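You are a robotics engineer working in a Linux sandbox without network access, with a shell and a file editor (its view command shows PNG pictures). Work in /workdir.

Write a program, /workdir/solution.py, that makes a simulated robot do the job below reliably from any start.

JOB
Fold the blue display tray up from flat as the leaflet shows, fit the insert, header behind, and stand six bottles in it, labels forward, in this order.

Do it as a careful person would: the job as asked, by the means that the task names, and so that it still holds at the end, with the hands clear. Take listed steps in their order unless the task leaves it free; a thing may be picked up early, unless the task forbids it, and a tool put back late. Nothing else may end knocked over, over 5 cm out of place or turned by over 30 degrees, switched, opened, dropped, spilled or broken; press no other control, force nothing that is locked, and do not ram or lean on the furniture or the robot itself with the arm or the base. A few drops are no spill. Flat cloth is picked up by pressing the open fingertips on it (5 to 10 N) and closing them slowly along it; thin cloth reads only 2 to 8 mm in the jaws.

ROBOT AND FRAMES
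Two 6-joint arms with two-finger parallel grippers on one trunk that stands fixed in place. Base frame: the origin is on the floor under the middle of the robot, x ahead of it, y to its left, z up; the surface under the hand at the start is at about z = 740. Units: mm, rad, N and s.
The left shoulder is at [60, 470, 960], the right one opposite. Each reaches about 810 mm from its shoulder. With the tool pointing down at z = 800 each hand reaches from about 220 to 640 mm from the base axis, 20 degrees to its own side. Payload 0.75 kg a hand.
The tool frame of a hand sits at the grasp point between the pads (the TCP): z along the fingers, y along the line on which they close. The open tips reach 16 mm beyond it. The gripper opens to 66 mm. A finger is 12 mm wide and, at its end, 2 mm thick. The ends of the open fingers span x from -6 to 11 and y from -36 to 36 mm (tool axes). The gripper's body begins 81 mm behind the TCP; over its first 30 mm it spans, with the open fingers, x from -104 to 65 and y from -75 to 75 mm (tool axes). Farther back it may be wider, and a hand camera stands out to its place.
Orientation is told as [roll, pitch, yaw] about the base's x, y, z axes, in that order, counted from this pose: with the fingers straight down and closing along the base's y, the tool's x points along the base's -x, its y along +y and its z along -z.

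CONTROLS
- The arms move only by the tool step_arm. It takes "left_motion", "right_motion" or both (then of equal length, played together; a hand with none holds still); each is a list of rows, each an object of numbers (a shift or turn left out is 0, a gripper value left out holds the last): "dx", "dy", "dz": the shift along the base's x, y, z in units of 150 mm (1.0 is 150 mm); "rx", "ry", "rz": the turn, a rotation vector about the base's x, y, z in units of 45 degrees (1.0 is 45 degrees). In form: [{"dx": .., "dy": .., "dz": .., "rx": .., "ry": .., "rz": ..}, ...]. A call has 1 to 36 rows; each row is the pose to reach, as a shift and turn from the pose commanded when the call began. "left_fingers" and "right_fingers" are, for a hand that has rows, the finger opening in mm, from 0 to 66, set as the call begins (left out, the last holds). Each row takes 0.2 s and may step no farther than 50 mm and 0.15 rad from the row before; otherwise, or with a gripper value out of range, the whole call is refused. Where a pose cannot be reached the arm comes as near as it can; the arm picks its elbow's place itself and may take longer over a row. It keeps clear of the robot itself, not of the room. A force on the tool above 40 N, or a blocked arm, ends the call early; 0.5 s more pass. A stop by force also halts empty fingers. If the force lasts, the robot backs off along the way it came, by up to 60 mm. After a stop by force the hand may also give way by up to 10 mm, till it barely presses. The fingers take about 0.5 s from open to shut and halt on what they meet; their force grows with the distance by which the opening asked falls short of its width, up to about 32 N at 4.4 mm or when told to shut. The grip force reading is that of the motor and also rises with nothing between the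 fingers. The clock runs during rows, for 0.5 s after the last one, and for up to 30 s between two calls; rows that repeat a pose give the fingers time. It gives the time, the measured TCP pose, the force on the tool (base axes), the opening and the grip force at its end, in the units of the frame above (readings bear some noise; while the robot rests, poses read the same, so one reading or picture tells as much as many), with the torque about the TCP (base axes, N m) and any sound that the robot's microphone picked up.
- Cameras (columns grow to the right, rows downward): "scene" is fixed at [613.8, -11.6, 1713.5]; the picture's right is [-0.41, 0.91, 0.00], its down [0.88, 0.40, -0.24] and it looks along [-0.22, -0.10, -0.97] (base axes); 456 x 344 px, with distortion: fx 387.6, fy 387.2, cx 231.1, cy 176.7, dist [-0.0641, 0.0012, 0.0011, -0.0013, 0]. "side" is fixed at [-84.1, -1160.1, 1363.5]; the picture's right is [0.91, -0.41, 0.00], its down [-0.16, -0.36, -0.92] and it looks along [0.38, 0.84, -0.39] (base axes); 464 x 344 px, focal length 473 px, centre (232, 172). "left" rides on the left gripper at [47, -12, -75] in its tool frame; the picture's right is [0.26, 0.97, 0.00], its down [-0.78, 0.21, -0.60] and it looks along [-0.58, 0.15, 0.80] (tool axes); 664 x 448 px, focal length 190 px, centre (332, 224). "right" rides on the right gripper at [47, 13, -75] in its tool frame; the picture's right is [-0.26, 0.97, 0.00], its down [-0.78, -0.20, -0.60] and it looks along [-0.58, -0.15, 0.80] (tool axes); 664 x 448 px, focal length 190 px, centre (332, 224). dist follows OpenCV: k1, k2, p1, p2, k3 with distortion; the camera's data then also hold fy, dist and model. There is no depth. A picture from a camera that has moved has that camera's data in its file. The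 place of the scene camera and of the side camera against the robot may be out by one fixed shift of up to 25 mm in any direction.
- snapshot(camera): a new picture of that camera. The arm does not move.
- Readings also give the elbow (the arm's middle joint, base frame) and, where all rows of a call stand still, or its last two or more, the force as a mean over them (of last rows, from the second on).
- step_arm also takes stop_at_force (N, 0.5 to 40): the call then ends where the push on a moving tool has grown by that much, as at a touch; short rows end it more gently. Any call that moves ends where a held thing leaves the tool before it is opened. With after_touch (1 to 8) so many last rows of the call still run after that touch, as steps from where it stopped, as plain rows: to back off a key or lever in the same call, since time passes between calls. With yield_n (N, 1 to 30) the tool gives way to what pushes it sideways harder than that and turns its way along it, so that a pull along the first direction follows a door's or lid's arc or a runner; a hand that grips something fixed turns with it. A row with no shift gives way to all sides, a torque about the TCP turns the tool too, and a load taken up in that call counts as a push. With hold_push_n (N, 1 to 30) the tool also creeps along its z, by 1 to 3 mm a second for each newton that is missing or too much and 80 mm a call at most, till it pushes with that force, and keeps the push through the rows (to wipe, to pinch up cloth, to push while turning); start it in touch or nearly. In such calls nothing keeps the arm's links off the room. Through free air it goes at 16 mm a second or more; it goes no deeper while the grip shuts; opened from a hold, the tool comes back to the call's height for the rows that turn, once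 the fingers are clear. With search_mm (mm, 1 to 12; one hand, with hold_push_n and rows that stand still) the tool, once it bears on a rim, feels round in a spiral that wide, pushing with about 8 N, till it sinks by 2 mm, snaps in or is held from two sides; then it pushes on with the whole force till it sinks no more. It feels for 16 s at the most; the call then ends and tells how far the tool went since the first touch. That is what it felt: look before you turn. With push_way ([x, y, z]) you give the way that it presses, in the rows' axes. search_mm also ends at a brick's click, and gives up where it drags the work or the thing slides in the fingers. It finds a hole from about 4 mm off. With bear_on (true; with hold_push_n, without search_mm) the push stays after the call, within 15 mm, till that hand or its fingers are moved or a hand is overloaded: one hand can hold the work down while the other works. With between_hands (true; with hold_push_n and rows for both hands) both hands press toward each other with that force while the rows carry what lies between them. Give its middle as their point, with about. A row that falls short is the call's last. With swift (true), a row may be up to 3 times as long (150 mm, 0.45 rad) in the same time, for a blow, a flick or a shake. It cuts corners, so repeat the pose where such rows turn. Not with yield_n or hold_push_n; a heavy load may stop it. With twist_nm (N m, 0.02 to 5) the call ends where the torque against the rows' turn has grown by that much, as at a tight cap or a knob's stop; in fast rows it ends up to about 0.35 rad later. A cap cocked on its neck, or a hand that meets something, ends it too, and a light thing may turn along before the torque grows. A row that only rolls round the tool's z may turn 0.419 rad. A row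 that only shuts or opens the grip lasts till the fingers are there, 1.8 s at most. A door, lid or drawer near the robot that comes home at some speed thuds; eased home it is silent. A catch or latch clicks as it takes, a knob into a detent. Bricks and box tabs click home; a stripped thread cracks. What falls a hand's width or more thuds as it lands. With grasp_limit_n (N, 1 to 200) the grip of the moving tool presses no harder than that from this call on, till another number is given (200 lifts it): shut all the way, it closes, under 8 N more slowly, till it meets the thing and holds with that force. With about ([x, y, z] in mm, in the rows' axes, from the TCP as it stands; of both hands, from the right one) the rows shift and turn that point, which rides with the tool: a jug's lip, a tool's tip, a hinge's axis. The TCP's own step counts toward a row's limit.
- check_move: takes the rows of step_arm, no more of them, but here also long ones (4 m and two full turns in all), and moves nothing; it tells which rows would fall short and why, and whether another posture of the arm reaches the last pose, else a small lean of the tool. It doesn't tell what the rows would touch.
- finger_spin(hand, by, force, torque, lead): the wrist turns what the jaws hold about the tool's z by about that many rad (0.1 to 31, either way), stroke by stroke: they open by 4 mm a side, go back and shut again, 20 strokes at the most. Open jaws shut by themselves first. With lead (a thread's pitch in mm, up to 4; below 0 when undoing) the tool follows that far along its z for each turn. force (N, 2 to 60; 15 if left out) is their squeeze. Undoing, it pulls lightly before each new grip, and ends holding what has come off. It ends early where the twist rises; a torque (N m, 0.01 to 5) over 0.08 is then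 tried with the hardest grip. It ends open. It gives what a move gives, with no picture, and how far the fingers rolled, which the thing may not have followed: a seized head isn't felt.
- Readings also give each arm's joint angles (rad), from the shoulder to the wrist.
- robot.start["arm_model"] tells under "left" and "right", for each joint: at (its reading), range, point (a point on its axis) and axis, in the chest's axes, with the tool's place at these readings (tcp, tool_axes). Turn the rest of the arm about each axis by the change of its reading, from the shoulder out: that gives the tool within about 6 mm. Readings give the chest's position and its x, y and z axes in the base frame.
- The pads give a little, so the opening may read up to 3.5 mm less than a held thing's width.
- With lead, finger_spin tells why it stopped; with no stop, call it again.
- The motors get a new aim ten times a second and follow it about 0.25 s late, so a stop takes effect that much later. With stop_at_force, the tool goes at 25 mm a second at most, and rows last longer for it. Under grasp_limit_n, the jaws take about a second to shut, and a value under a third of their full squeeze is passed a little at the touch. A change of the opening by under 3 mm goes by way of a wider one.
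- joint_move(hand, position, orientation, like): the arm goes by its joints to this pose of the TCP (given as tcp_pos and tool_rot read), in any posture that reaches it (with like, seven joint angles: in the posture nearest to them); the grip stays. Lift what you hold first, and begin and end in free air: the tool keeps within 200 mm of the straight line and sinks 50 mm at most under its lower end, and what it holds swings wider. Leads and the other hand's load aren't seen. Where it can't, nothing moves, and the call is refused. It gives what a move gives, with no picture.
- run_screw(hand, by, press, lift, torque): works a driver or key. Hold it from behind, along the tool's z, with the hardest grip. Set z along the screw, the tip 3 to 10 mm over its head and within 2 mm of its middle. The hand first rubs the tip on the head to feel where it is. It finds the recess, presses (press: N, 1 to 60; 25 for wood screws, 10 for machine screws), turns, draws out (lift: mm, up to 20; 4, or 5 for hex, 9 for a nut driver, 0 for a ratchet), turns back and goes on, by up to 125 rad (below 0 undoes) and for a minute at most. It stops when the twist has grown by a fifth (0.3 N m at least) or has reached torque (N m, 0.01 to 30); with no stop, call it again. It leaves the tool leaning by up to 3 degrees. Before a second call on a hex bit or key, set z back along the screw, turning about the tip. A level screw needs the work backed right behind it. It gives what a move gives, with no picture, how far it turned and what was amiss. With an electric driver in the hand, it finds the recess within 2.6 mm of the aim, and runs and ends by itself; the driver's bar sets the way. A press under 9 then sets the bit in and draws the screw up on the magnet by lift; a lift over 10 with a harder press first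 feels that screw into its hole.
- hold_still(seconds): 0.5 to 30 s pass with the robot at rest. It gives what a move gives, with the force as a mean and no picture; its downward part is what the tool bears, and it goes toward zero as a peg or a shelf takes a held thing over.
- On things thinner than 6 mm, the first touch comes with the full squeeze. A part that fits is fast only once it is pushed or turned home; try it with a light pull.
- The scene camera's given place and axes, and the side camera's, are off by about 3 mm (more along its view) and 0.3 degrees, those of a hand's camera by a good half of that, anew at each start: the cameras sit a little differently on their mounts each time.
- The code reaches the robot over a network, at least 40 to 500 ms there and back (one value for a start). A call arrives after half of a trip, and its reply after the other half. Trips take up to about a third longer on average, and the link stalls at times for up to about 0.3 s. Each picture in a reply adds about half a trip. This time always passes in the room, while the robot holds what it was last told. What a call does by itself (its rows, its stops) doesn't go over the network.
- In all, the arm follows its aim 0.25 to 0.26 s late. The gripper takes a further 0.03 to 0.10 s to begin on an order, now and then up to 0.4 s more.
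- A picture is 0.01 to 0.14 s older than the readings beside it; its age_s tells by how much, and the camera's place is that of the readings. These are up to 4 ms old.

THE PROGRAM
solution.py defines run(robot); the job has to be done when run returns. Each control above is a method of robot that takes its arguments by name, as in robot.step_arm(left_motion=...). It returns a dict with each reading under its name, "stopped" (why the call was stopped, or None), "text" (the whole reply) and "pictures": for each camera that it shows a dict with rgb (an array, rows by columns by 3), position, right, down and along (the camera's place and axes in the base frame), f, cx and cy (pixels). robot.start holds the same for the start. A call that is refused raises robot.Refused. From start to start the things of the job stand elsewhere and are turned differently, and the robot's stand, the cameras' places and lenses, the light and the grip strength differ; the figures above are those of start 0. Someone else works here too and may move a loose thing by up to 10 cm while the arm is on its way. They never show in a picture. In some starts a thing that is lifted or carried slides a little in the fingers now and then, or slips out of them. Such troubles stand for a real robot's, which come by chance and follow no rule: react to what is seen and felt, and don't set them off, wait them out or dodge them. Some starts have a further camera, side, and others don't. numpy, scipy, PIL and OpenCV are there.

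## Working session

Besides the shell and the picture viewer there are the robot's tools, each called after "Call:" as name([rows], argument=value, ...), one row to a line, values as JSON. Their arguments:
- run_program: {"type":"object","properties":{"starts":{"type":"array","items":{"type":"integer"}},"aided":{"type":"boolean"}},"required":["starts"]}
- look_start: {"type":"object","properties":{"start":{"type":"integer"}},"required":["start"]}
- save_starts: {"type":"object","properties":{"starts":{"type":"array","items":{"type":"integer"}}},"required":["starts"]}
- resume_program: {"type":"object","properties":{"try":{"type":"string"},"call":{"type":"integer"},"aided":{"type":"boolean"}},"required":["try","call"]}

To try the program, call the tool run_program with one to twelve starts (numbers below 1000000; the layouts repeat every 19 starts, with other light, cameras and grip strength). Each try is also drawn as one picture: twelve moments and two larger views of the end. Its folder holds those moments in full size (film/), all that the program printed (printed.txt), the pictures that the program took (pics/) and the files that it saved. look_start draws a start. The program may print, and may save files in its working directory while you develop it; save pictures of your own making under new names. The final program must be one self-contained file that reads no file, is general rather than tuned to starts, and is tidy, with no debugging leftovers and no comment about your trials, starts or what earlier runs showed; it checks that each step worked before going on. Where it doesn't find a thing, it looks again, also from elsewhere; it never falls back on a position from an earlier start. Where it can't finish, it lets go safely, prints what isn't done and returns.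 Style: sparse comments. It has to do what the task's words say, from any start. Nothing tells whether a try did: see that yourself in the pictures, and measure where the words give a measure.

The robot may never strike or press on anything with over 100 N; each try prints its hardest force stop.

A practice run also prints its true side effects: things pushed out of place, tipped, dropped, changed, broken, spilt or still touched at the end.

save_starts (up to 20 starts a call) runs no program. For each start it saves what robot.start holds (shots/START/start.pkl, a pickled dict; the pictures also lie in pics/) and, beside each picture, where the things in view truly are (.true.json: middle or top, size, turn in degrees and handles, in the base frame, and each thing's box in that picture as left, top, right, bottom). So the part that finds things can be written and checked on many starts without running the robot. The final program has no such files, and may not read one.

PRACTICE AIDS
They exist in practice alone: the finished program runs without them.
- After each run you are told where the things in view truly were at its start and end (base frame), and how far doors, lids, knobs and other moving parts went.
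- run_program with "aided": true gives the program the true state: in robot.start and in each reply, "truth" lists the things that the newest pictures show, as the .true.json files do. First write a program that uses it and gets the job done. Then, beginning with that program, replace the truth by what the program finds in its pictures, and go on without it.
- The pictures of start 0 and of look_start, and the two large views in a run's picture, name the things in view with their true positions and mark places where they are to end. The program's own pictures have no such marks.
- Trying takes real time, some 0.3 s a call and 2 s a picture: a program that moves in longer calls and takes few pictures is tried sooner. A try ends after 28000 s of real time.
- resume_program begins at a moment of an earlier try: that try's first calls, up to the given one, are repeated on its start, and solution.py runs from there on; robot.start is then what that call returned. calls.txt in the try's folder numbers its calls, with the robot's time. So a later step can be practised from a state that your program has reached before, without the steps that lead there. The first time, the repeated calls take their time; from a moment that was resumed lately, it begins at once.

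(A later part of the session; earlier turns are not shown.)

```bash
cd /workdir; cat src/f_fold.py
```

```text
# ---------------------------------------------------------------- folding

PLACE, SQUARE = ["x", "y", "yaw"], -np.pi / 2
WALL_STATIONS = {1: (380.0, -85.0), -1: (420.0, -95.0)}
BEND_STATION, EAR_STATION, LAST_STATION = (380.0, -80.0), (380.0, -30.0), (350.0, 35.0)
TOE, OVERBEND = vec(9.2, 0, 16.15), rad(56)
FLAT, SPRUNG, SHUT = (0, 0, 0), (50, 55, 60), (90, 90, 90)


def end_creases(e, angles):
    return {f"{ENDS[e]} {name}": rad(a) for name, a in zip(("outer", "top", "inner"), angles)}


class Across:
    """A hand set with its fingers closing across a crease; u runs outward from the crease."""

    def __init__(self, hand, origin, out, R):
        self.hand, self.origin, self.out, self.R = hand, origin, out, R
        self.axis = np.cross(out, UP)
        self.inward, self.low = -np.sign(R[:, 1] @ out), np.sign(1e-6 - R[2, 0])

    def corner(self, finger, width):
        """The lowest corner of the inner (1) or outer (-1) finger's pad."""
        return vec(4 + 5.1 * self.low, finger * self.inward * width / 2, 16.15)

    def pose(self, finger, u, z, roll, width):
        R = expm(self.axis * roll) @ self.R
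        return self.origin + self.out * u + UP * z - R @ self.corner(finger, width), R

    def tip(self, finger):
        d = self.hand.point(self.corner(finger, self.hand.width)) - self.origin
        return vec(d @ self.out, d[2])


def spot_tray(view, tray):
    """The tray as far as it is folded, moved to where the view shows blue card, and the misfit."""
    match = Match([view], blue_card, tray_faces)
    X = grid((180, 760), (-560, 420), 6, TABLE)
    share = cv2.GaussianBlur(view.at(match.shown[0][0], X), (0, 0), 9)
    x, y, _ = X[np.unravel_index(share.argmax(), share.shape)]
    tries = [dict(tray, x=x + d * np.cos(yaw), y=y + d * np.sin(yaw), yaw=yaw) for yaw in np.arange(-3.0, 0, 0.2) for d in (-60, 0, 60)]
    tries = [match.refine(s, PLACE, (0.25, 0.5), 8) for s in sorted(tries, key=lambda s: match.cost(s, 0.25))[:3]]
    tray = match.refine(min(tries, key=match.misfit), PLACE, (1,))
    return dict(tray, yaw=tray["yaw"] % np.pi - np.pi), match.misfit(tray)


class Folder:
    def __init__(self, rig):
        self.rig, self.tray = rig, flat_tray(0.0, 0.0, 0.0)
        self.held, self.closing, self.locked = None, None, []

    def find(self, hand=None):
        """Finds the tray anew from high up."""
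        tray, _ = spot_tray(self.rig.scene(), self.tray)
        for x, y in ((tray["x"], tray["y"]), (420, -130), (420, 30), (420, -290)):
            looker = hand or self.rig.hands[int(y < 0)]
            tray, misfit = spot_tray(self.rig.gaze(looker, vec(x, y, TABLE), 340), self.tray)
            log("find", tell(tray), "%.4f" % misfit)
            if misfit < 0.12:
                self.tray = tray
                return
        raise Failed("the tray was not found")

    def overlook(self, hand, x=130, y=0, z=140):
        place = frame(self.tray)
        head = place.yaw + np.pi * (hand.sign > 0)
        pose = place.at(x * hand.sign, y, z), tool(head, 0.2, head)
        if hand.room(pose) < 0.03:
            return self.rig.gaze(hand, place.origin, 250)
        self.rig.travel(hand, *pose, 120, fingers=66, grasp_limit_n=200, rest=2)
        return hand.look()

    def fit(self, view, ranges):
        """Fits the tray's place and these creases, each searched over a range of degrees; tells whether that worked."""
        match, fits = Match([view], blue_card, tray_faces), []
        ends = [end_creases(self.closing, angles) for angles in (SHUT, SPRUNG, FLAT)] if self.closing else [{}]
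        for (dx, dy, spin), end in itertools.product(((0, 0, 0), (0, 40, 0), (0, -40, 0), (40, 0, 0.2), (-40, 0, -0.2)), ends):
            s = dict(self.tray, x=self.tray["x"] + dx, y=self.tray["y"] + dy, yaw=self.tray["yaw"] + spin, **end)
            free = PLACE + [name for name in end if end[name] < 1.5]
            s = match.refine(s, PLACE, (0.125, 0.25), 8)
            free += [name for name in ranges if name not in free]
            for _ in range(2):
                for name, (low, high) in ranges.items():
                    s = match.scan(s, name, rad(np.arange(low, high + 1, 2.5)))
                s = match.refine(s, free, (0.25, 0.5) if end else (0.5,))
            s = match.refine(s, free, (1,))
            fits.append((match.misfit(s), s))
            if fits[-1][0] < 0.006:
                break
        misfit, s = min(fits, key=lambda fit: fit[0])
        log("see", tell(s), "%.4f" % misfit)
        if misfit < 0.015:
            self.tray = s
        return misfit < 0.015

    def see(self, hand, ranges, **spot):
        if self.fit(self.overlook(hand, **spot), ranges):
            return
        if self.held is None:
            self.find()
        loose = {name: (0, 120) for name in CREASES if not name.startswith(tuple(self.locked))}
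        view = self.overlook(hand, **spot)
        if not (self.fit(view, ranges) or self.fit(view, loose)):
            raise Failed("the tray does not look as expected")

    def touch_down(self, hand, points, force, twist=0.0, lean=0.2):
        """Presses the closed fingertips on the first point; gives poses for all points, leaning as the reach needs."""
        def reaching(p):
            out, leans = hand.bearing(p), sorted(np.arange(0.2, 0.81, 0.1), key=lambda other: abs(other - lean))
            poses = [(p - R @ TOE, R) for R in (tool(out + twist, other, out) for other in leans)]
            return max(poses, key=lambda pose: min(hand.room(pose, above(pose, 70)), 0.08))

        poses = [reaching(p) for p in points]
        self.rig.travel(hand, *above(poses[0], 70), 130, fingers=0, grasp_limit_n=200)
        self.rig.move(hand, above(poses[0], 8), learn=True)
        self.rig.move(hand, poses[0], rest=0)
        hand.bear((0, 0, -force), TOE)
        self.rig.move(hand, poses[0], rest=0)
        return poses

    def pin(self, hand, x, force):
        """Holds the tray's floor down, with the hand's bulk turned away from the other hand."""
        self.rig.aside(self.rig.hands[hand.sign < 0])
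        self.touch_down(hand, [frame(self.tray).at(x * hand.sign, 0, CARD)], force, -1.5 * hand.sign, 0.49)

    def lift_off(self, hand):
        hand.bear()
        self.rig.move(hand, above(hand.aim(), 70), above(hand.aim(), 125))
        self.rig.aside(hand)

    def slide(self, hand, poses, force):
        """Slides the pressing fingertips along the poses, against friction, and makes up for their lag."""
        for p, R in poses:
            hand.bear(force * (0.6 * unit((p + R @ TOE - hand.point(TOE)) * (1, 1, 0)) - UP))
            self.rig.move(hand, (p, R), step=10, rest=0)
        self.rig.move(hand, (p + (p - hand.pose()[0]) * (1, 1, 0), R), step=10)
        log("slid", hand.pose()[0] - p, hand.force)
        hand.bear()
        self.rig.move(hand, (vec(*hand.pose()[0][:2], p[2]), R), rest=0)

    def drag(self, station):
        """Slides the tray over the table with the fingertips on its floor."""
        start = frame(self.tray).origin
        hand = self.rig.hands[int(start[1] < 0)]
        points = [vec(*p[:2], TABLE + CARD) for p in (start, station)]
        self.rig.aside(self.rig.hands[hand.sign < 0])
        self.slide(hand, self.touch_down(hand, points, 12)[1:], 12)
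        self.rig.move(hand, above(hand.aim(), 70))
        self.tray.update(zip("xy", station))

    def turn(self):
        """Turns the tray square: one hand pins its floor, the other draws the far end flap round by its edge."""
        rig, place = self.rig, frame(self.tray)
        spin = SQUARE - place.yaw
        hand, pin = rig.hands if spin > 0 else rig.hands[::-1]
        pivot, start = place.at(25 * pin.sign, 0, 0), place.at(170 * hand.sign, 66, 0)
        points = [pivot + rz(a) @ (start - pivot) for a in np.linspace(0, spin + 0.045 * np.sign(spin), 2 + int(abs(spin) / 0.25))]
        self.pin(pin, 25, 8)
        self.slide(hand, self.touch_down(hand, points, 6)[1:], 6)
        self.lift_off(hand)
        self.lift_off(pin)
        self.tray.update(zip("xy", pivot + rz(spin) @ (place.origin - pivot)), yaw=SQUARE)

    def away(self, station):
        return apart(frame(self.tray).origin, vec(*station, 0))

    def settled(self, station, slack):
        """Whether the tray lies square at a station; if not, it is moved nearer to that."""
        away, askew = self.away(station), 200 * abs(self.tray["yaw"] - SQUARE)
        if askew > slack and away < 45:
            self.turn()
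        elif max(away, askew) > slack:
            self.drag(station)
        return max(away, askew) <= slack

    def ease(self, hand, up):
        """Takes the push off, then opens and rises."""
        hand.bear()
        p, R = hand.aim()
        self.rig.move(hand, (p + UP * 3, R), rest=0)
        self.rig.move(hand, (p + UP * 5, R), (p + (UP - 0.4 * R[:, 2]) * up, R), fingers=66, grasp_limit_n=200)

    def pinch_up(self, s, flat):
        """Starts a wall's fold: one finger stands behind the crease, the other pinches the edge and rolls up.

        A quite flat wall is first raised a little by the other hand, so that its edge meets the pad."""
        rig, behind = self.rig, 15
        span = behind + WALL_HEIGHT

        def at(a, roll, width, z=1.8):
            return a.pose(1, -behind, z + 2.4 * max(np.sin(roll), 0), roll, width)

        def land(a, roll, force, finger):
            p, R = at(a, roll, 66)
            rig.travel(a.hand, p - R[:, 2] * 70, R, 60, fingers=66, grasp_limit_n=200)
            rig.move(a.hand, at(a, roll, 66, 15), learn=True)
            rig.place(a.hand, *at(a, roll, 66, 5))
            rig.move(a.hand, at(a, roll, 66), rest=0)
            a.hand.bear((0, 0, -force), a.corner(finger, 66))
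            rig.move(a.hand, at(a, roll, 66), rest=0)

        def catch(a):
            land(a, -0.036, 5, -1)
            rig.move(a.hand, at(a, -0.036, span), fingers=span - 7, grasp_limit_n=9, rest=4)
            width = max(a.hand.width, span - 3)
            a.hand.bear((0, 0, -15), a.corner(1, width))
            rig.move(a.hand, at(a, -0.026, width), fingers=span - 10)
            rig.move(a.hand, at(a, 0.04, width), turn=0.04, rest=0)
            log("caught", a.tip(-1), a.hand.width)

        hand, lifter = rig.right, self.at_wall(rig.right, s, 72, 0.25)
        helpers = [self.at_wall(rig.left, s, 76, pitch) for pitch in (0.35, 0.45, 0.55, 0.65)]
        helper = max(helpers, key=lambda a: min(rig.left.room(at(a, 0, 66), at(a, 0, 66, 15)), 0.03))
        land(lifter, 0, 19, 1)
        if flat:
            catch(helper)
        rig.move(hand, at(lifter, 0, span), fingers=span - 10, grasp_limit_n=10, rest=4)
        log("pinched", lifter.tip(-1), hand.width)
        if flat:
            self.ease(helper.hand, 40)
        width = hand.width

        def rolled(r):
            return at(lifter, r, width - span + behind * np.cos(r) + np.sqrt(WALL_HEIGHT ** 2 - (behind * np.sin(r)) ** 2))

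        top = max((0.62, 0.55, 0.48, 0.41), key=lambda r: min(hand.room(rolled(r)), 0))
        rig.move(hand, *map(rolled, np.linspace(0.1, top, 6)), fingers=width - 16, rest=5)
        log("rolled", top, lifter.tip(-1), hand.width)
        rig.move(hand, *map(rolled, np.linspace(top, 0.3, 4)[1:]), fingers=min(hand.width + 2, 66), rest=0)
        self.ease(hand, 50)
        if flat:
            rig.move(rig.left, (frame(self.tray).at(-210, 0, 140), rig.left.aim()[1]))

    def at_wall(self, hand, s, x, pitch):
        place = frame(self.tray)
        return Across(hand, place.at(x * hand.sign, WALL * s, 0), place.R[:, 1] * s,
                      expm(place.R[:, 1] * pitch * hand.sign) @ tool(place.yaw + np.pi))

    def wall_grip(self, s, roll):
        """The pose in which the right hand holds a wall that leans inward by roll."""
        return self.at_wall(self.rig.right, s, 75, 0.2).pose(0, -34 * np.sin(roll), 0.8 + 34 * np.cos(roll), roll, 0)

    def push_wall(self, s):
        """Pins the floor, pushes the wall up with one finger under its edge, and grips it."""
        rig, hand, angle = self.rig, self.rig.right, self.tray[SIDES[s]]
        a = self.at_wall(hand, s, 75, 0.2)

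        def under(angle, roll, out=0):
            u, z = WALL_HEIGHT * np.cos(angle), 0.8 + WALL_HEIGHT * np.sin(angle)
            below = min(13, z - 2)
            return a.pose(-1, u + below * np.tan(roll) + out, z - below, roll, 26)

        roll = max((-0.45, -0.35, -0.25), key=lambda r: min(hand.room(above(under(angle, r, 11), 45)), 0.03))
        self.pin(rig.left, 35, 12)
        rig.travel(hand, *above(under(angle, roll, 11), 45), 45, fingers=26, grasp_limit_n=200)
        rig.move(hand, above(under(angle, roll, 11), 6), learn=True)
        rig.place(hand, *under(angle, roll, 11))
        rig.move(hand, *[under(t, roll, -2) for t in np.linspace(angle, np.pi / 2 + roll, 7)], step=6)
        log("pushed", roll, a.tip(-1), brief(rig.robot.last)[-50:])
        rig.move(hand, self.wall_grip(s, roll), fingers=0, grasp_limit_n=20, rest=5)
        self.lift_off(rig.left)

    def take_wall(self, s):
        rig, hand = self.rig, self.rig.right
        p, R = self.wall_grip(s, max(self.tray[SIDES[s]] - np.pi / 2, -0.45))
        rig.travel(hand, p - R[:, 2] * 45, R, 60, fingers=40, grasp_limit_n=200)
        rig.move(hand, (p, R))
        rig.move(hand, (p, R), fingers=0, grasp_limit_n=25, rest=4)

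    def bend_wall(self, s):
        """Bends the gripped wall well past upright, since it springs back, and slides the tray on."""
        rig, hand = self.rig, self.rig.right
        rig.move(hand, self.wall_grip(s, 0), turn=0.09, grasp_limit_n=200, fingers=0, rest=0)
        self.move_to(BEND_STATION)
        rig.move(hand, self.wall_grip(s, 0), step=12, turn=0.05, rest=0)
        rig.move(hand, *[self.wall_grip(s, r) for r in np.linspace(0, OVERBEND, 6)[1:]], turn=0.09)
        rig.robot.hold_still(seconds=10)
        log("bent", hand.width, brief(rig.robot.last)[-50:])
        rig.move(hand, *[self.wall_grip(s, r) for r in np.linspace(OVERBEND, 0, 4)[1:]])
        self.tray[SIDES[s]] = rad(85)
        self.move_to(WALL_STATIONS[-1])
        rig.move(hand, self.wall_grip(s, 0), step=12, turn=0.05)
        rig.move(hand, self.wall_grip(s, 0), fingers=40, rest=0)
        rig.move(hand, above(self.wall_grip(s, 0), 50))

    def move_to(self, station):
        self.tray.update(x=station[0], y=station[1], yaw=SQUARE)

    def raise_wall(self, s):
        name = SIDES[s]
        for _ in range(14):
            self.see(self.rig.right, {name: (0, 110)}, y=-30 * s)
            angle = np.degrees(self.tray[name])
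            if 78 < angle < 94:
                return
            if not self.settled(WALL_STATIONS[s], 25):
                continue
            if angle < 8:
                self.pinch_up(s, angle < 5)
            else:
                (self.push_wall if angle < 50 else self.take_wall)(s)
                self.bend_wall(s)
        raise Failed(f"the {name} wall does not stand")

    def holding(self, hand, up=0.0):
        """The pose in which a hand holds the front wall."""
        place, head = frame(self.held), np.pi * (hand.sign > 0)
        lean = place.R @ rx(np.pi / 2 - self.held["front"])
        R = lean @ tool(head, 0.6, head)
        return place.at(42 * hand.sign, -WALL, 0.8) + lean[:, 2] * (26 + up) - R @ TIP, R

    def hold(self, hand, station):
        """Takes the tray by its front wall and slides it to a station."""
        rig = self.rig
        self.see(hand, {name: (70, 100) for name in SIDES.values()})
        if not self.settled(station, 160):
            raise Failed("the tray had moved")
        self.held = dict(self.tray)
        rig.travel(hand, *self.holding(hand, 55), 70, fingers=30, grasp_limit_n=200)
        rig.move(hand, self.holding(hand), learn=True)
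        rig.move(hand, self.holding(hand), fingers=0, grasp_limit_n=20, rest=4)
        rig.move(hand, self.holding(hand), fingers=0, grasp_limit_n=200, rest=0)
        log("hold", hand.width)
        self.draw_to(hand, station)

    def draw_to(self, hand, station):
        for state in (self.held, self.tray):
            state.update(x=station[0], y=station[1], yaw=SQUARE, front=rad(88))
        hand.bear()
        self.rig.move(hand, self.holding(hand), step=12, turn=0.05)
        self.press(hand, 5)

    def press(self, hand, force):
        hand.bear((0, 0, -force), TIP)
        self.rig.move(hand, self.holding(hand), rest=0)

    def let_go(self, hand):
        hand.bear()
        self.rig.move(hand, self.holding(hand, 1), rest=0)
        self.rig.move(hand, self.holding(hand, 1), fingers=24, grasp_limit_n=200, rest=0)
        self.rig.move(hand, self.holding(hand, 60), above(self.holding(hand, 60), 50))
        self.held = None

    def bend_ear(self, hand, s):
        """Pinches the ear from above and turns it about its crease."""
        rig, place, e = self.rig, frame(self.tray), hand.sign
        name = f"{ENDS[e]} {SIDES[s]} ear"
        lean = place.R @ rx(s * (min(self.tray[SIDES[s]], rad(87)) - np.pi / 2))

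        def at(angle, up=0):
            spin = -e * s * angle
            R = lean @ tool(spin + np.pi * (e * s > 0))
            return place.at(EAR * e, WALL * s, 0.8) + lean @ (rz(spin) @ vec(36 * e, 0, 0) + UP * (24 + up)) - R @ TIP, R

        start, goal = self.tray[name], np.pi / 2 + OVERBEND
        rig.travel(hand, *at(start, 50), 70, fingers=30, grasp_limit_n=200)
        rig.move(hand, at(start), learn=True)
        rig.move(hand, at(start), fingers=0, grasp_limit_n=20, rest=4)
        rig.move(hand, *map(at, np.linspace(start, goal, 12)[1:]))
        rig.robot.hold_still(seconds=8)
        log("ear", hand.width, np.degrees(logm(hand.pose()[1] @ hand.aim()[1].T)), hand.point() - hand.aim()[0] - hand.aim()[1] @ TIP)
        rig.move(hand, *map(at, np.linspace(goal, rad(85), 6)[1:]))
        rig.move(hand, at(rad(85)), at(rad(85), 50), fingers=24, grasp_limit_n=200)
        self.tray[name] = rad(85)

    def fold_ears(self, hand):
        names = {s: f"{ENDS[hand.sign]} {SIDES[s]} ear" for s in SIDES}
        for _ in range(4):
            self.see(hand, {"back": (70, 100), **dict.fromkeys(names.values(), (0, 120))}, x=110)
            if self.tray[f"{ENDS[hand.sign]} outer"] > 0.5:
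                self.tray.update(dict.fromkeys(names.values(), rad(85)))
            open_ears = [s for s in SIDES if self.tray[names[s]] < rad(66)]
            if not open_ears:
                return
            for s in open_ears:
                self.bend_ear(hand, s)
        raise Failed("an ear does not stay folded")

    def at_end(self, hand):
        place = frame(self.tray)
        out = place.R[:, 0] * hand.sign
        return Across(hand, place.at(0, -4, 0), out, expm(out * 0.1 * hand.sign) @ tool(place.yaw + np.pi / 2))

    def brush(self, hand, *poses, **options):
        """A move in which the card may spring out of the fingers."""
        for _ in range(3):
            with contextlib.suppress(Slipped):
                return self.rig.move(hand, *poses, **options)
            if self.held:
                self.press(self.rig.hands[hand.sign < 0], 9)
            poses = poses[-1:]

    def close_end(self, hand, holder):
        """Sweeps the end flap up and over the ears with one finger, while the other finger backs it."""
        rig, a, self.closing = self.rig, self.at_end(hand), hand.sign

        def inner(u, z, width):
            return a.pose(1, u, z, -0.75, width)

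        rig.travel(hand, *inner(205, 60, 0), 70, fingers=0, grasp_limit_n=200)
        rig.move(hand, inner(205, 12, 0), learn=True)
        rig.place(hand, *inner(203, 4, 0))
        holder.bear()
        p, R = self.holding(holder, 10)
        rig.move(holder, (p, expm(a.axis * 0.05) @ R))
        rig.move(hand, inner(180, 4, 0), step=10, rest=0)
        rig.move(hand, inner(176, 14, 0), rest=0)
        self.press(holder, 9)
        rig.move(hand, inner(168, 32, 0), inner(154, 50, 0), step=10, rest=0)
        self.brush(hand, inner(132, 66, 50), fingers=50)
        self.brush(hand, inner(110, 75, 50), inner(88, 77, 50), step=10)
        self.brush(hand, inner(70, 72, 50), a.pose(-1, 94, 28, -0.75, 50), step=10)
        for z, width, lean in ((27, 42, 0.5), (24, 36, 0.2)):
            self.brush(hand, a.pose(-1, 92.5, z, -lean, width), fingers=width, turn=0.07)
        self.squeeze_end(a)

    def squeeze_end(self, a):
        """Shuts the fingers on the end wall, which brings the tabs over their slots, and strokes it down."""
        hand = a.hand

        def at(z, width):
            return a.pose(-1, 92, z, 0, width)

        self.brush(hand, at(18, 26), fingers=26, turn=0.07)
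        self.brush(hand, at(7, 20), fingers=20)
        self.brush(hand, at(7, 7), fingers=0, grasp_limit_n=200, rest=4)
        log("squeezed", a.tip(-1), hand.width)
        self.brush(hand, at(7, 7), fingers=0, grasp_limit_n=8, rest=4)
        for force in (9, 16):
            hand.bear((0, 0, -force), TIP)
            self.brush(hand, at(5, 7), rest=2)
            log("stroked", a.tip(-1), hand.force, brief(self.rig.robot.last)[:60])
        hand.bear()
        self.brush(hand, at(5, 7), fingers=14, grasp_limit_n=200)
        self.brush(hand, at(6, 7), at(62, 7), fingers=24)
        self.tray.update(end_creases(hand.sign, SHUT))

    def is_shut(self, hand):
        return all(self.tray[name] > angle for name, angle in end_creases(hand.sign, (80, 70, 70)).items())

    def press_top(self, hand):
        """Presses on the end wall's top, one fingertip over each tab."""
        rig, place = self.rig, frame(self.tray)
        R = tool(place.yaw + np.pi * (hand.sign > 0))
        pose = place.at(88 * hand.sign, 0, 48.9) - R @ TIP, R
        rig.move(hand, above(pose, 25), above(pose, 8), fingers=60, learn=True)
        rig.place(hand, *above(pose, 4))
        for force in (6, 10, 14):
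            hand.bear((0, 0, -force), TIP)
            rig.move(hand, pose, rest=2)
        log("top", "%.1f" % hand.lag(), hand.force, brief(rig.robot.last)[:60])
        hand.bear()
        rig.move(hand, above(pose, 8), above(pose, 60))

    def lock_end(self, hand):
        """Works the end wall home till both its tabs have clicked."""
        rig = self.rig
        for again in range(6):
            self.see(hand, {})
            if not self.is_shut(hand):
                raise Failed(f"the {ENDS[hand.sign]} end sprang open")
            if rig.clicks >= 2 * len(self.locked) + 2:
                self.locked.append(ENDS[hand.sign])
                self.closing = None
                return
            if again % 2:
                a = self.at_end(hand)
                rig.travel(hand, *a.pose(-1, 97, 62, 0, 40), 60, fingers=40, grasp_limit_n=200)
                rig.move(hand, a.pose(-1, 96, 28, 0, 40))
                self.squeeze_end(a)
            else:
                self.press_top(hand)
        raise Failed(f"the {ENDS[hand.sign]} tabs did not click")

    def print_in_front(self, hand):
        """Whether the outside of the near wall bears the pale print that marks the tray's front."""
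        place, R = frame(self.tray), tool(0, 0.3)
        self.rig.travel(hand, place.at(0, -WALL - 90, 150) - R @ hand.mount[0], R, 70, fingers=66, rest=2)
        view = hand.look()
        face = np.array([place.at(x, -WALL - CARD, z) for x in range(-70, 71) for z in range(9, 39)])
        blue = view.at(view.blueness(), face)[view.at(view.free, face) > 0]
        if len(blue) < len(face) / 2 or np.percentile(blue, 75) < 0.22:
            raise Failed("the near wall was not seen")
        log("print", len(blue) / len(face), np.percentile(blue, (2, 10, 25, 50, 75)) * 100, "%.3f" % np.mean(blue < 0.6 * np.percentile(blue, 75)), "|", brief(self.rig.robot.last)[-30:])
        return np.mean(blue < 0.6 * np.percentile(blue, 75)) > 0.15

    def swing(self, hand, turn):
        """Lifts the folded tray by a long wall and sets it square at the last station, turned round by that much more."""
        rig, place, ways = self.rig, frame(self.tray), []
        goal = Frame(*LAST_STATION, SQUARE + turn)
        for s, flip in itertools.product(SIDES, (0, np.pi)):
            first, last = ((at.at(0, WALL * s, 26) - tool(at.yaw + flip) @ TIP, tool(at.yaw + flip)) for at in (place, goal))
            ways.append((*hand.glide(above(first, 8), above(last, 8), (place.origin - first[0]) @ first[1]), first, last))
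        room, poses, first, last = max(ways, key=lambda way: way[0])
        rig.travel(hand, *above(first, 50), 70, fingers=30, grasp_limit_n=200)
        rig.move(hand, first, learn=True)
        rig.move(hand, first, fingers=0, grasp_limit_n=20, rest=4)
        log("swing", "%.2f" % room, hand.width)
        rig.move(hand, *poses, step=12, turn=0.08, fingers=0, grasp_limit_n=200)
        log("swung", hand.width, brief(rig.robot.last))
        rig.move(hand, last)
        rig.move(hand, last, above(last, 55), fingers=24)
        self.move_to(LAST_STATION)

    def face_front(self):
        """Brings the folded tray square to the last station, with its printed wall toward the robot."""
        hand = self.rig.left
        for _ in range(6):
            self.rig.aside(self.rig.right)
            self.see(hand, {})
            if self.away(LAST_STATION) > 45:
                self.drag(LAST_STATION)
            elif abs(self.tray["yaw"] - SQUARE) > 0.12:
                self.swing(hand, 0)
            elif self.print_in_front(hand):
                return
            else:
                self.swing(hand, np.pi)
        raise Failed("the tray's printed wall is not in front")
```

```bash
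cd /workdir; cat src/g_bottles.py
```

```text
# ---------------------------------------------------------------- handling bottles

ROW = [vec(x, y, TABLE + TALL / 2) for y, first in ((325, 315), (380, 345)) for x in range(first, 620, 60)]
PARKED, OVER_RIM = 298, 74
NEARBY = (0, 0), (-2.5, 0), (0, 2.5), (0, -2.5), (2.5, 0)
CAP_GRIP = vec(4, 0, 7.5)
SPINE = np.outer([-30, 0, 30], UP)


def apart(a, b):
    return np.linalg.norm((a - b)[:2])


def off_line(p, a, b):
    p, a, b = p[:2], a[:2], b[:2]
    return np.linalg.norm(p - a - (b - a) * np.clip((p - a) @ (b - a) / ((b - a) @ (b - a) + 1e-9), 0, 1))


def hand_gap(pose, width, points):
    """How far the hand stays from these points."""
    P, w = (points - pose[0]) @ pose[1], width / 2
    P[:, 1] = abs(P[:, 1])
    boxes = np.array([((-8, w, -10), (14, w + 10, 16)), ((-27, w, -77), (28, w + 24, -20)), ((-24, 0, -100), (24, 77, -77)),
                      ((25, 0, -93), (66, 26, -72)), ((-120, 0, -142), (-40, 26, -97)), ((-42, 0, -260), (42, 42, -100))])
    return np.linalg.norm(np.maximum(boxes[:, None, 0] - P, P - boxes[:, None, 1]).clip(0), axis=-1).min(initial=99)


class Grip:
    """How a bottle sits in the hand: the tool's lean when it is upright, and its middle in the tool's frame."""

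    def __init__(self, lean, offset=None):
        self.lean = lean
        self.offset = CAP_GRIP - tool(0, lean)[2] * 41 if offset is None else offset
        self.foot = self.offset - tool(0, lean)[2] * TALL / 2

    def pose(self, p, yaw, tilted=np.eye(3)):
        R = tilted @ tool(yaw, self.lean)
        return p - R @ self.offset, R


class Bottles:
    def __init__(self, rig):
        self.rig, self.hand = rig, rig.left
        self.loose, self.fallen, self.grip = [], [], None
        self.empty, self.insert = [0, 3, 1, 4, 2, 5], None

    def confirmed(self, view, near=None, reach=130):
        limits = {} if near is None else dict(xs=(near[0] - reach, near[0] + reach), ys=(near[1] - reach, near[1] + reach))
        fits = [fit_bottle(view, bottle) for _, bottle in spot_bottles(view, **limits)[:9]]
        return [middle(bottle) for bottle, misfit in fits if misfit < (0.14 if near is None else 0.17)]

    def in_tray(self, p):
        return self.insert is not None and np.all(abs((p - self.insert[0]) @ self.insert[1])[:2] < (95, 62))

    def filled(self):
        return [self.insert[0] + self.insert[1] @ vec(*HOLES[k, :2], TALL / 2) for k in range(6) if k not in self.empty]

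    def gap(self, pose, width, *left_out):
        """The room between the hand and the things around it."""
        points = [p + SPINE for p in self.loose + self.filled() if not any(p is other for other in left_out)]
        points += [middle(bottle) + SPINE @ axes(bottle).T for bottle in self.fallen]
        if self.insert:
            rim = [(x, y, 32) for x in range(-78, 79, 26) for y in (-46, 46)] + [(x, y, 32) for x in (-78, 78) for y in (-16, 16)]
            header = [(x, HEADER_Y, z) for x in range(-60, 61, 30) for z in (70, 110)]
            points.append(np.array(rim + header) @ self.insert[1].T + self.insert[0])
        return hand_gap(pose, width, np.reshape(np.vstack(points) if points else [], (-1, 3))) - RADIUS

    def lying(self, view, **limits):
        """The fallen bottle that the view shows best, if any."""
        view = copy.copy(view)
        upright = draw(view, [(P, 1) for p in self.loose + self.filled() for P, _ in bottle_faces(standing(*p[:2]), view.p)], 1)
        view.free = view.free * (cv2.dilate(upright, disc(3)) < 0.1)
        fits = [fit_bottle(view, bottle, ("x", "y", "yaw")) for _, bottle in spot_bottles(view, lying=True, **limits)[:5]]
        fits = [(bottle_score(view, middle(bottle), axes(bottle)[:, 2]) - 3 * misfit, bottle) for bottle, misfit in fits if misfit < 0.17]
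        log("lying", [(middle(b), round(np.degrees(b["yaw"])), round(float(m), 2)) for m, b in fits])
        return max(fits, key=lambda fit: fit[0], default=(0, None))[1]

    def search(self):
        """Looks from place after place till every bottle that is not in the tray has been found."""
        self.rig.home(self.hand)
        spots = [middle(bottle)[:2] for _, bottle in spot_bottles(self.rig.scene())[:6] if not self.in_tray(middle(bottle))]
        places = [np.median(spots or [(450, 200)], 0), (330, 200), (540, 200), (340, 350), (560, 350), (330, 0), (560, 30), (450, 480)]
        self.loose, self.fallen, been = [], [], []
        while places and len(self.loose) + len(self.fallen) < len(self.empty):
            been.append(vec(*places.pop(0), TABLE + 40))
            view = self.rig.gaze(self.hand, been[-1], 310, 0.0)
            for p in self.confirmed(view):
                if all(apart(p, other) > 28 for other in self.loose) and not self.in_tray(p):
                    self.loose.append(p)
            bottle = len(self.loose) < len(self.empty) and self.lying(view)
            if bottle:
                p = middle(bottle)
                if all(apart(p, other) > 50 for other in been):
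                    places.insert(0, p[:2])
                elif apart(p, been[-1]) <= 50 and all(apart(p, middle(other)) > 28 for other in self.fallen):
                    self.fallen.append(bottle)
            log("survey", len(self.loose), len(self.fallen))

    def survey(self):
        """Finds the loose bottles and stands fallen ones up."""
        for _ in range(4):
            if len(self.loose) >= len(self.empty):
                return
            self.search()
            if self.fallen:
                self.stand_up(self.fallen.pop(0))
        raise Failed(f"only {len(self.loose)} of {len(self.empty)} bottles were found")

    def vantage(self, k, grip, yaw):
        return grip.pose(self.loose[k] + rz(yaw) @ vec(-22, 0, 32), yaw)

    def hover(self, k, grip, yaw):
        """Looks at a bottle from just over its cap, renews its place and gives the way its label faces."""
        clear = 106 if apart(self.hand.point(), self.loose[k]) < 80 else 150
        self.rig.travel(self.hand, *self.vantage(k, grip, yaw), clear, fingers=66, grasp_limit_n=200, rest=2)
        view = self.hand.look()
        found = [p for p in self.confirmed(view, self.loose[k], 30) if apart(p, self.loose[k]) < 22]
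        if not found:
            raise Failed("a bottle is not where it was")
        log("hover", found[0] - self.loose[k])
        self.loose[k] = found[0]
        return label_heading(view, standing(*found[0][:2]))

    def grasp(self, grip, pose):
        rig, hand = self.rig, self.hand
        rig.move(hand, above(pose, 28), above(pose, 22), fingers=46)
        rig.move(hand, above(pose, 10), learn=True)
        rig.place(hand, *pose)
        rig.move(hand, pose, fingers=0, rest=3)
        log("picked", hand.width, hand.grip)
        if not 23 < hand.width < 30:
            raise Failed("the grip missed a bottle's cap")
        self.grip = grip

    def pick(self, k, grip, yaw):
        self.grasp(grip, grip.pose(self.loose[k], yaw))
        self.loose.pop(k)

    def check_grip(self):
        """Finds in a picture how the bottle sits in the hand."""
        view, (p, R) = self.hand.look(), self.hand.pose()
        axis = R @ tool(0, self.grip.lean)[2]
        yaw = tool_yaw(R)
        start = dict(zip("xyz", p + R @ self.grip.offset), yaw=yaw, tilt=np.arctan2(axis @ rz(yaw)[:, 0], axis[2]))
        bottle, misfit = fit_bottle(view, start, ("x", "y", "z"))
        tilted, less = fit_bottle(view, start, ("x", "y", "z", "tilt"))
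        log("tilt", "%.3f %.3f %.3f" % (misfit, less, tilted["tilt"] - start["tilt"]))
        if less < 0.7 * misfit and abs(tilted["tilt"] - start["tilt"]) > 0.04:
            bottle, misfit = tilted, less
        grip = Grip(self.grip.lean + bottle["tilt"] - start["tilt"], (middle(bottle) - p) @ R)
        log("grip", "%.3f %.3f" % (misfit, grip.lean - self.grip.lean), grip.offset - self.grip.offset, grip.foot - self.grip.foot)
        if misfit > 0.5 or self.hand.width < 20:
            raise Failed("the bottle is not in the hand")
        self.grip = grip
        return view, bottle

    def carry(self, goal, yaws, height):
        """Takes the bottle, with its foot at that height, to over the goal; gives the yaw chosen."""
        hand, grip = self.hand, self.grip
        p, R = hand.aim()
        level = TABLE + TALL / 2 + height
        first = grip.pose(vec(*(p + R @ grip.offset)[:2], level), tool_yaw(R))
        ways = [(hand.glide(first, grip.pose(vec(*goal[:2], level), yaw), grip.offset), yaw) for yaw in yaws]
        (_, poses), yaw = max(ways, key=lambda way: min(way[0][0], 0.2))
        self.rig.move(hand, *poses, step=24, learn=True)
        return yaw

    def bring(self, goal, yaws):
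        """Carries the bottle low over the table where a way is free, else over the others."""
        here, step = self.hand.point(self.grip.offset), vec(0, -60, 0)
        ways = [here, goal], [here, goal + step, goal], [here, here + step, goal + step, goal]
        low = [way for way in ways if abs(self.grip.lean) < 0.6 and not any(map(self.blocked, way, way[1:]))]
        log("bring", "low" if low else "HIGH")
        return [self.carry(p, yaws, 13 if low else 110) for p in (low or ways)[0][1:]][-1]

    def blocked(self, a, b):
        return (any(off_line(p, a, b) < 47 for p in self.loose) or any(off_line(middle(p), a, b) < 75 for p in self.fallen)
                or any(map(self.in_tray, np.linspace(a, b, 12) - (0, 25, 0))))

    def release(self, pose):
        self.rig.move(self.hand, pose, fingers=38, rest=2)
        self.grip = None
        self.rig.move(self.hand, above(pose, 36), rest=2)

    def set_down(self, near=None):
        """Stands the bottle in the hand on a free place of the row."""
        hand, grip, options = self.hand, self.grip, []
        near = hand.point(grip.offset) if near is None else near
        for slot in ROW:
            if all(apart(slot, p) > 56 for p in self.loose) and all(apart(slot, middle(b)) > 80 for b in self.fallen):
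                poses = {yaw: grip.pose(slot, yaw) for yaw in (tool_yaw(hand.aim()[1]), -1.2, -0.6, 0.0, -1.8, 1.2, 1.8, 2.4)}
                yaws = [yaw for yaw, pose in poses.items() if hand.room(pose, above(pose, 110)) > 0.03 and self.gap(pose, 38) > 6]
                options += [(apart(slot, near) + 1000 * (slot[1] > ROW[0][1]), slot, yaws)] * bool(yaws)
        if not options:
            raise Failed("there is no free place for a bottle")
        _, slot, yaws = min(options, key=lambda option: option[0])
        yaw = self.bring(slot, yaws)
        self.check_grip()
        pose = self.grip.pose(slot, yaw)
        self.rig.move(hand, above(pose, 6), learn=True)
        self.rig.move(hand, above(pose, -4), step=5)
        log("down", hand.lag())
        self.release(above(pose, hand.lag() - 4.5))
        self.loose.append(slot)
        self.hover(-1, Grip(0.2), hand.bearing(slot))

    def easy_grip(self, k):
        """The most upright grip that the arm can take and that keeps the hand off the neighbours."""
        hand, p, options = self.hand, self.loose[k], []
        for lean, turn in itertools.product(np.arange(0.15, 1.06, 0.1), (0, -0.4, 0.4, -0.8, 0.8, -1.3, 1.3)):
            grip, yaw = Grip(lean), hand.bearing(p) + turn
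            pose = grip.pose(p, yaw)
            score = 5 * min(hand.room(pose, above(pose, 45)), 0.1) + min(self.gap(pose, 46, p), 10) / 15 - 0.5 * lean - 0.02 * abs(turn)
            options.append((score, grip, yaw))
        return max(options, key=lambda option: option[0])[1:]

    def park(self, k, near=None):
        grip, yaw = self.easy_grip(k)
        self.hover(k, grip, yaw)
        self.pick(k, grip, yaw)
        self.set_down(near)

    def clear_away(self):
        """Moves the bottles out of the room that the folding needs."""
        self.survey()
        while any(p[1] < PARKED for p in self.loose):
            self.park(max((k for k, p in enumerate(self.loose) if p[1] < PARKED), key=lambda k: self.loose[k][1]))

    def stand_up(self, bottle):
        """Takes a fallen bottle by its cap, turns it upright in the air and parks it."""
        rig, hand = self.rig, self.hand

        def look_again(view):
            x, y, _ = middle(bottle)
            found = self.lying(view, xs=(x - 45, x + 45), ys=(y - 45, y + 45))
            if not found:
                raise Failed("a fallen bottle is not where it was")
            return found

        bottle, options = look_again(rig.gaze(hand, middle(bottle), 230, clear=110)), []
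        for lean, flip in itertools.product(np.arange(0.7, 1.6, 0.1), (0, np.pi)):
            grip = Grip(-lean if flip else lean)
            pose = p, R = grip.pose(middle(bottle), flip, axes(bottle))
            if (p[2] + HULL[2:] @ R[2]).min() > TABLE + 15 and (lean < 1.15 or not flip):
                gap = min(self.gap(above(pose, up), 46) for up in (0, 40))
                options.append((10 * min(hand.room(pose, above(pose, 130)), 0.05) + min(gap, 8) / 20 - 0.2 * lean, grip, flip))
        _, grip, flip = max(options, key=lambda option: option[0])
        log("stand up", middle(bottle), grip.lean, _)
        rig.travel(hand, *above(grip.pose(middle(bottle), flip, axes(bottle)), 110), 110, fingers=46)
        rig.move(hand, above(grip.pose(middle(bottle), flip, axes(bottle)), 40), learn=True, rest=2)
        bottle = look_again(hand.look())
        pose = grip.pose(middle(bottle), flip, axes(bottle))
        self.grasp(grip, pose)
        upright = [grip.pose(vec(430, 250, TABLE + TALL / 2 + 115), yaw) for yaw in np.arange(-3.0, 3.1, 0.3)]
        rig.move(hand, above(pose, 30), step=10, rest=0)
        rig.travel(hand, *max(upright, key=lambda pose: hand.room(pose)), 110, [grip.foot + circle(RADIUS, 6)])
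        self.check_grip()
        self.set_down()

    def pick_by_label(self, k):
        """Picks a bottle up with its label toward the hand's camera, if it can; gives how far it is turned from that."""
        hand, grip = self.hand, Grip(0.2)

        def room(yaw):
            return min(hand.room(grip.pose(self.loose[k], yaw), self.vantage(k, grip, yaw)), 0.06)

        yaws = hand.bearing(self.loose[k]) + vec(0, 1.25, 2.5, -1.25, -2.5, -1.9, -0.6, 0.6, 1.9)
        label = next(filter(None, (self.hover(k, grip, yaw) for yaw in yaws if room(yaw) > 0.02)), None)
        if label is None:
            return None
        yaw = min(label + np.pi + vec(0, 0.1, -0.1, 0.2, -0.2, 0.3, -0.3), key=lambda yaw: abs(yaw - label - np.pi) - 20 * room(yaw))
        if room(yaw) < 0.02:
            return None
        label = self.hover(k, grip, yaw) or label
        self.pick(k, grip, yaw)
        return wrap(yaw - label - np.pi)

    def door(self, y):
        """A place just left of the tray."""
        return self.insert[0] + self.insert[1] @ vec(-150, y, 0)

    def stand_in(self):
        """Stands the nearest bottle in the next hole, its label away from the header."""
        rig, hand, hole = self.rig, self.hand, HOLES[self.empty[0]]
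        for _ in range(4):
            k = min(range(len(self.loose)), key=lambda k: apart(self.loose[k], self.insert[0]))
            off = self.pick_by_label(k)
            if off is not None:
                break
            self.park(k, ROW[0])
        else:
            raise Failed("a bottle's label was not found")

        def seat(dx, dy):
            p, R = self.insert
            return p + R @ vec(hole[0] + dx, hole[1] + dy + 1, TALL / 2), heading(R) + np.pi / 2 + off

        p, yaw = seat(-40, 0)
        self.bring(self.door(hole[1]), [yaw])
        self.carry(p, [yaw], OVER_RIM)
        view, bottle = self.check_grip()
        seen, rims = refit_insert(view, self.insert, slack=(6, 6, 0.01, 1e-4, 1e-4, 0.02), holes=self.empty)
        label = label_heading(view, bottle)
        log("hole", self.empty[0], seen[0] - self.insert[0], "%.1f" % rims, label and "%.0f" % np.degrees(wrap(label - heading(seen[1]) + np.pi / 2)))
        if rims < 0.3 + 0.25 * len(self.empty) or apart(seen[0], self.insert[0]) > 20:
            raise Failed("the insert is not where it was")
        self.insert = seen
        if label is not None:
            off = wrap(tool_yaw(hand.pose()[1]) - label - np.pi)
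        rig.move(hand, above(self.grip.pose(*seat(0, 0)), OVER_RIM - 8), rest=0)
        for shift in NEARBY:
            pose = self.grip.pose(*seat(*shift))
            rig.move(hand, above(pose, DECK + 12), learn=True)
            rig.place(hand, *above(pose, DECK + 4), self.grip.foot)
            rig.move(hand, above(pose, DECK - 12), step=6)
            log("entered", "%.1f" % hand.lag(), (hand.point(self.grip.foot) - seat(0, 0)[0])[:2])
            if hand.lag() < 5.5:
                break
        else:
            raise Failed("a bottle does not go into its hole")
        rig.move(hand, above(pose, -3), step=8)
        log("seated", "%.1f" % hand.lag())
        self.release(above(pose, hand.lag() - 3.5))
        if not self.tick_off(hand.look()):
            raise Failed("a bottle does not stand in its hole")

    def tick_off(self, view):
        """Whether a bottle is seen to stand in the next hole, which then counts as filled."""
        p = self.insert[0] + self.insert[1] @ HOLES[self.empty[0]]
        bottle, misfit = fit_bottle(view, standing(*p[:2], CARD))
        log("stands", (middle(bottle) - p)[:2], "%.2f" % misfit)
        stands = misfit < 0.25 and apart(middle(bottle), p) < 8 and bottle_score(view, middle(bottle), UP) > 0.05
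        self.empty = self.empty[int(stands):]
        return stands

    def put_back(self):
        """Stands a bottle that is still in the hand on the table."""
        hand = self.hand
        if self.grip and hand.width > 20:
            if self.insert and apart(hand.point(self.grip.offset), self.insert[0]) < 140:
                self.carry(self.door(-10), [tool_yaw(hand.aim()[1])], OVER_RIM)
            self.set_down()
```

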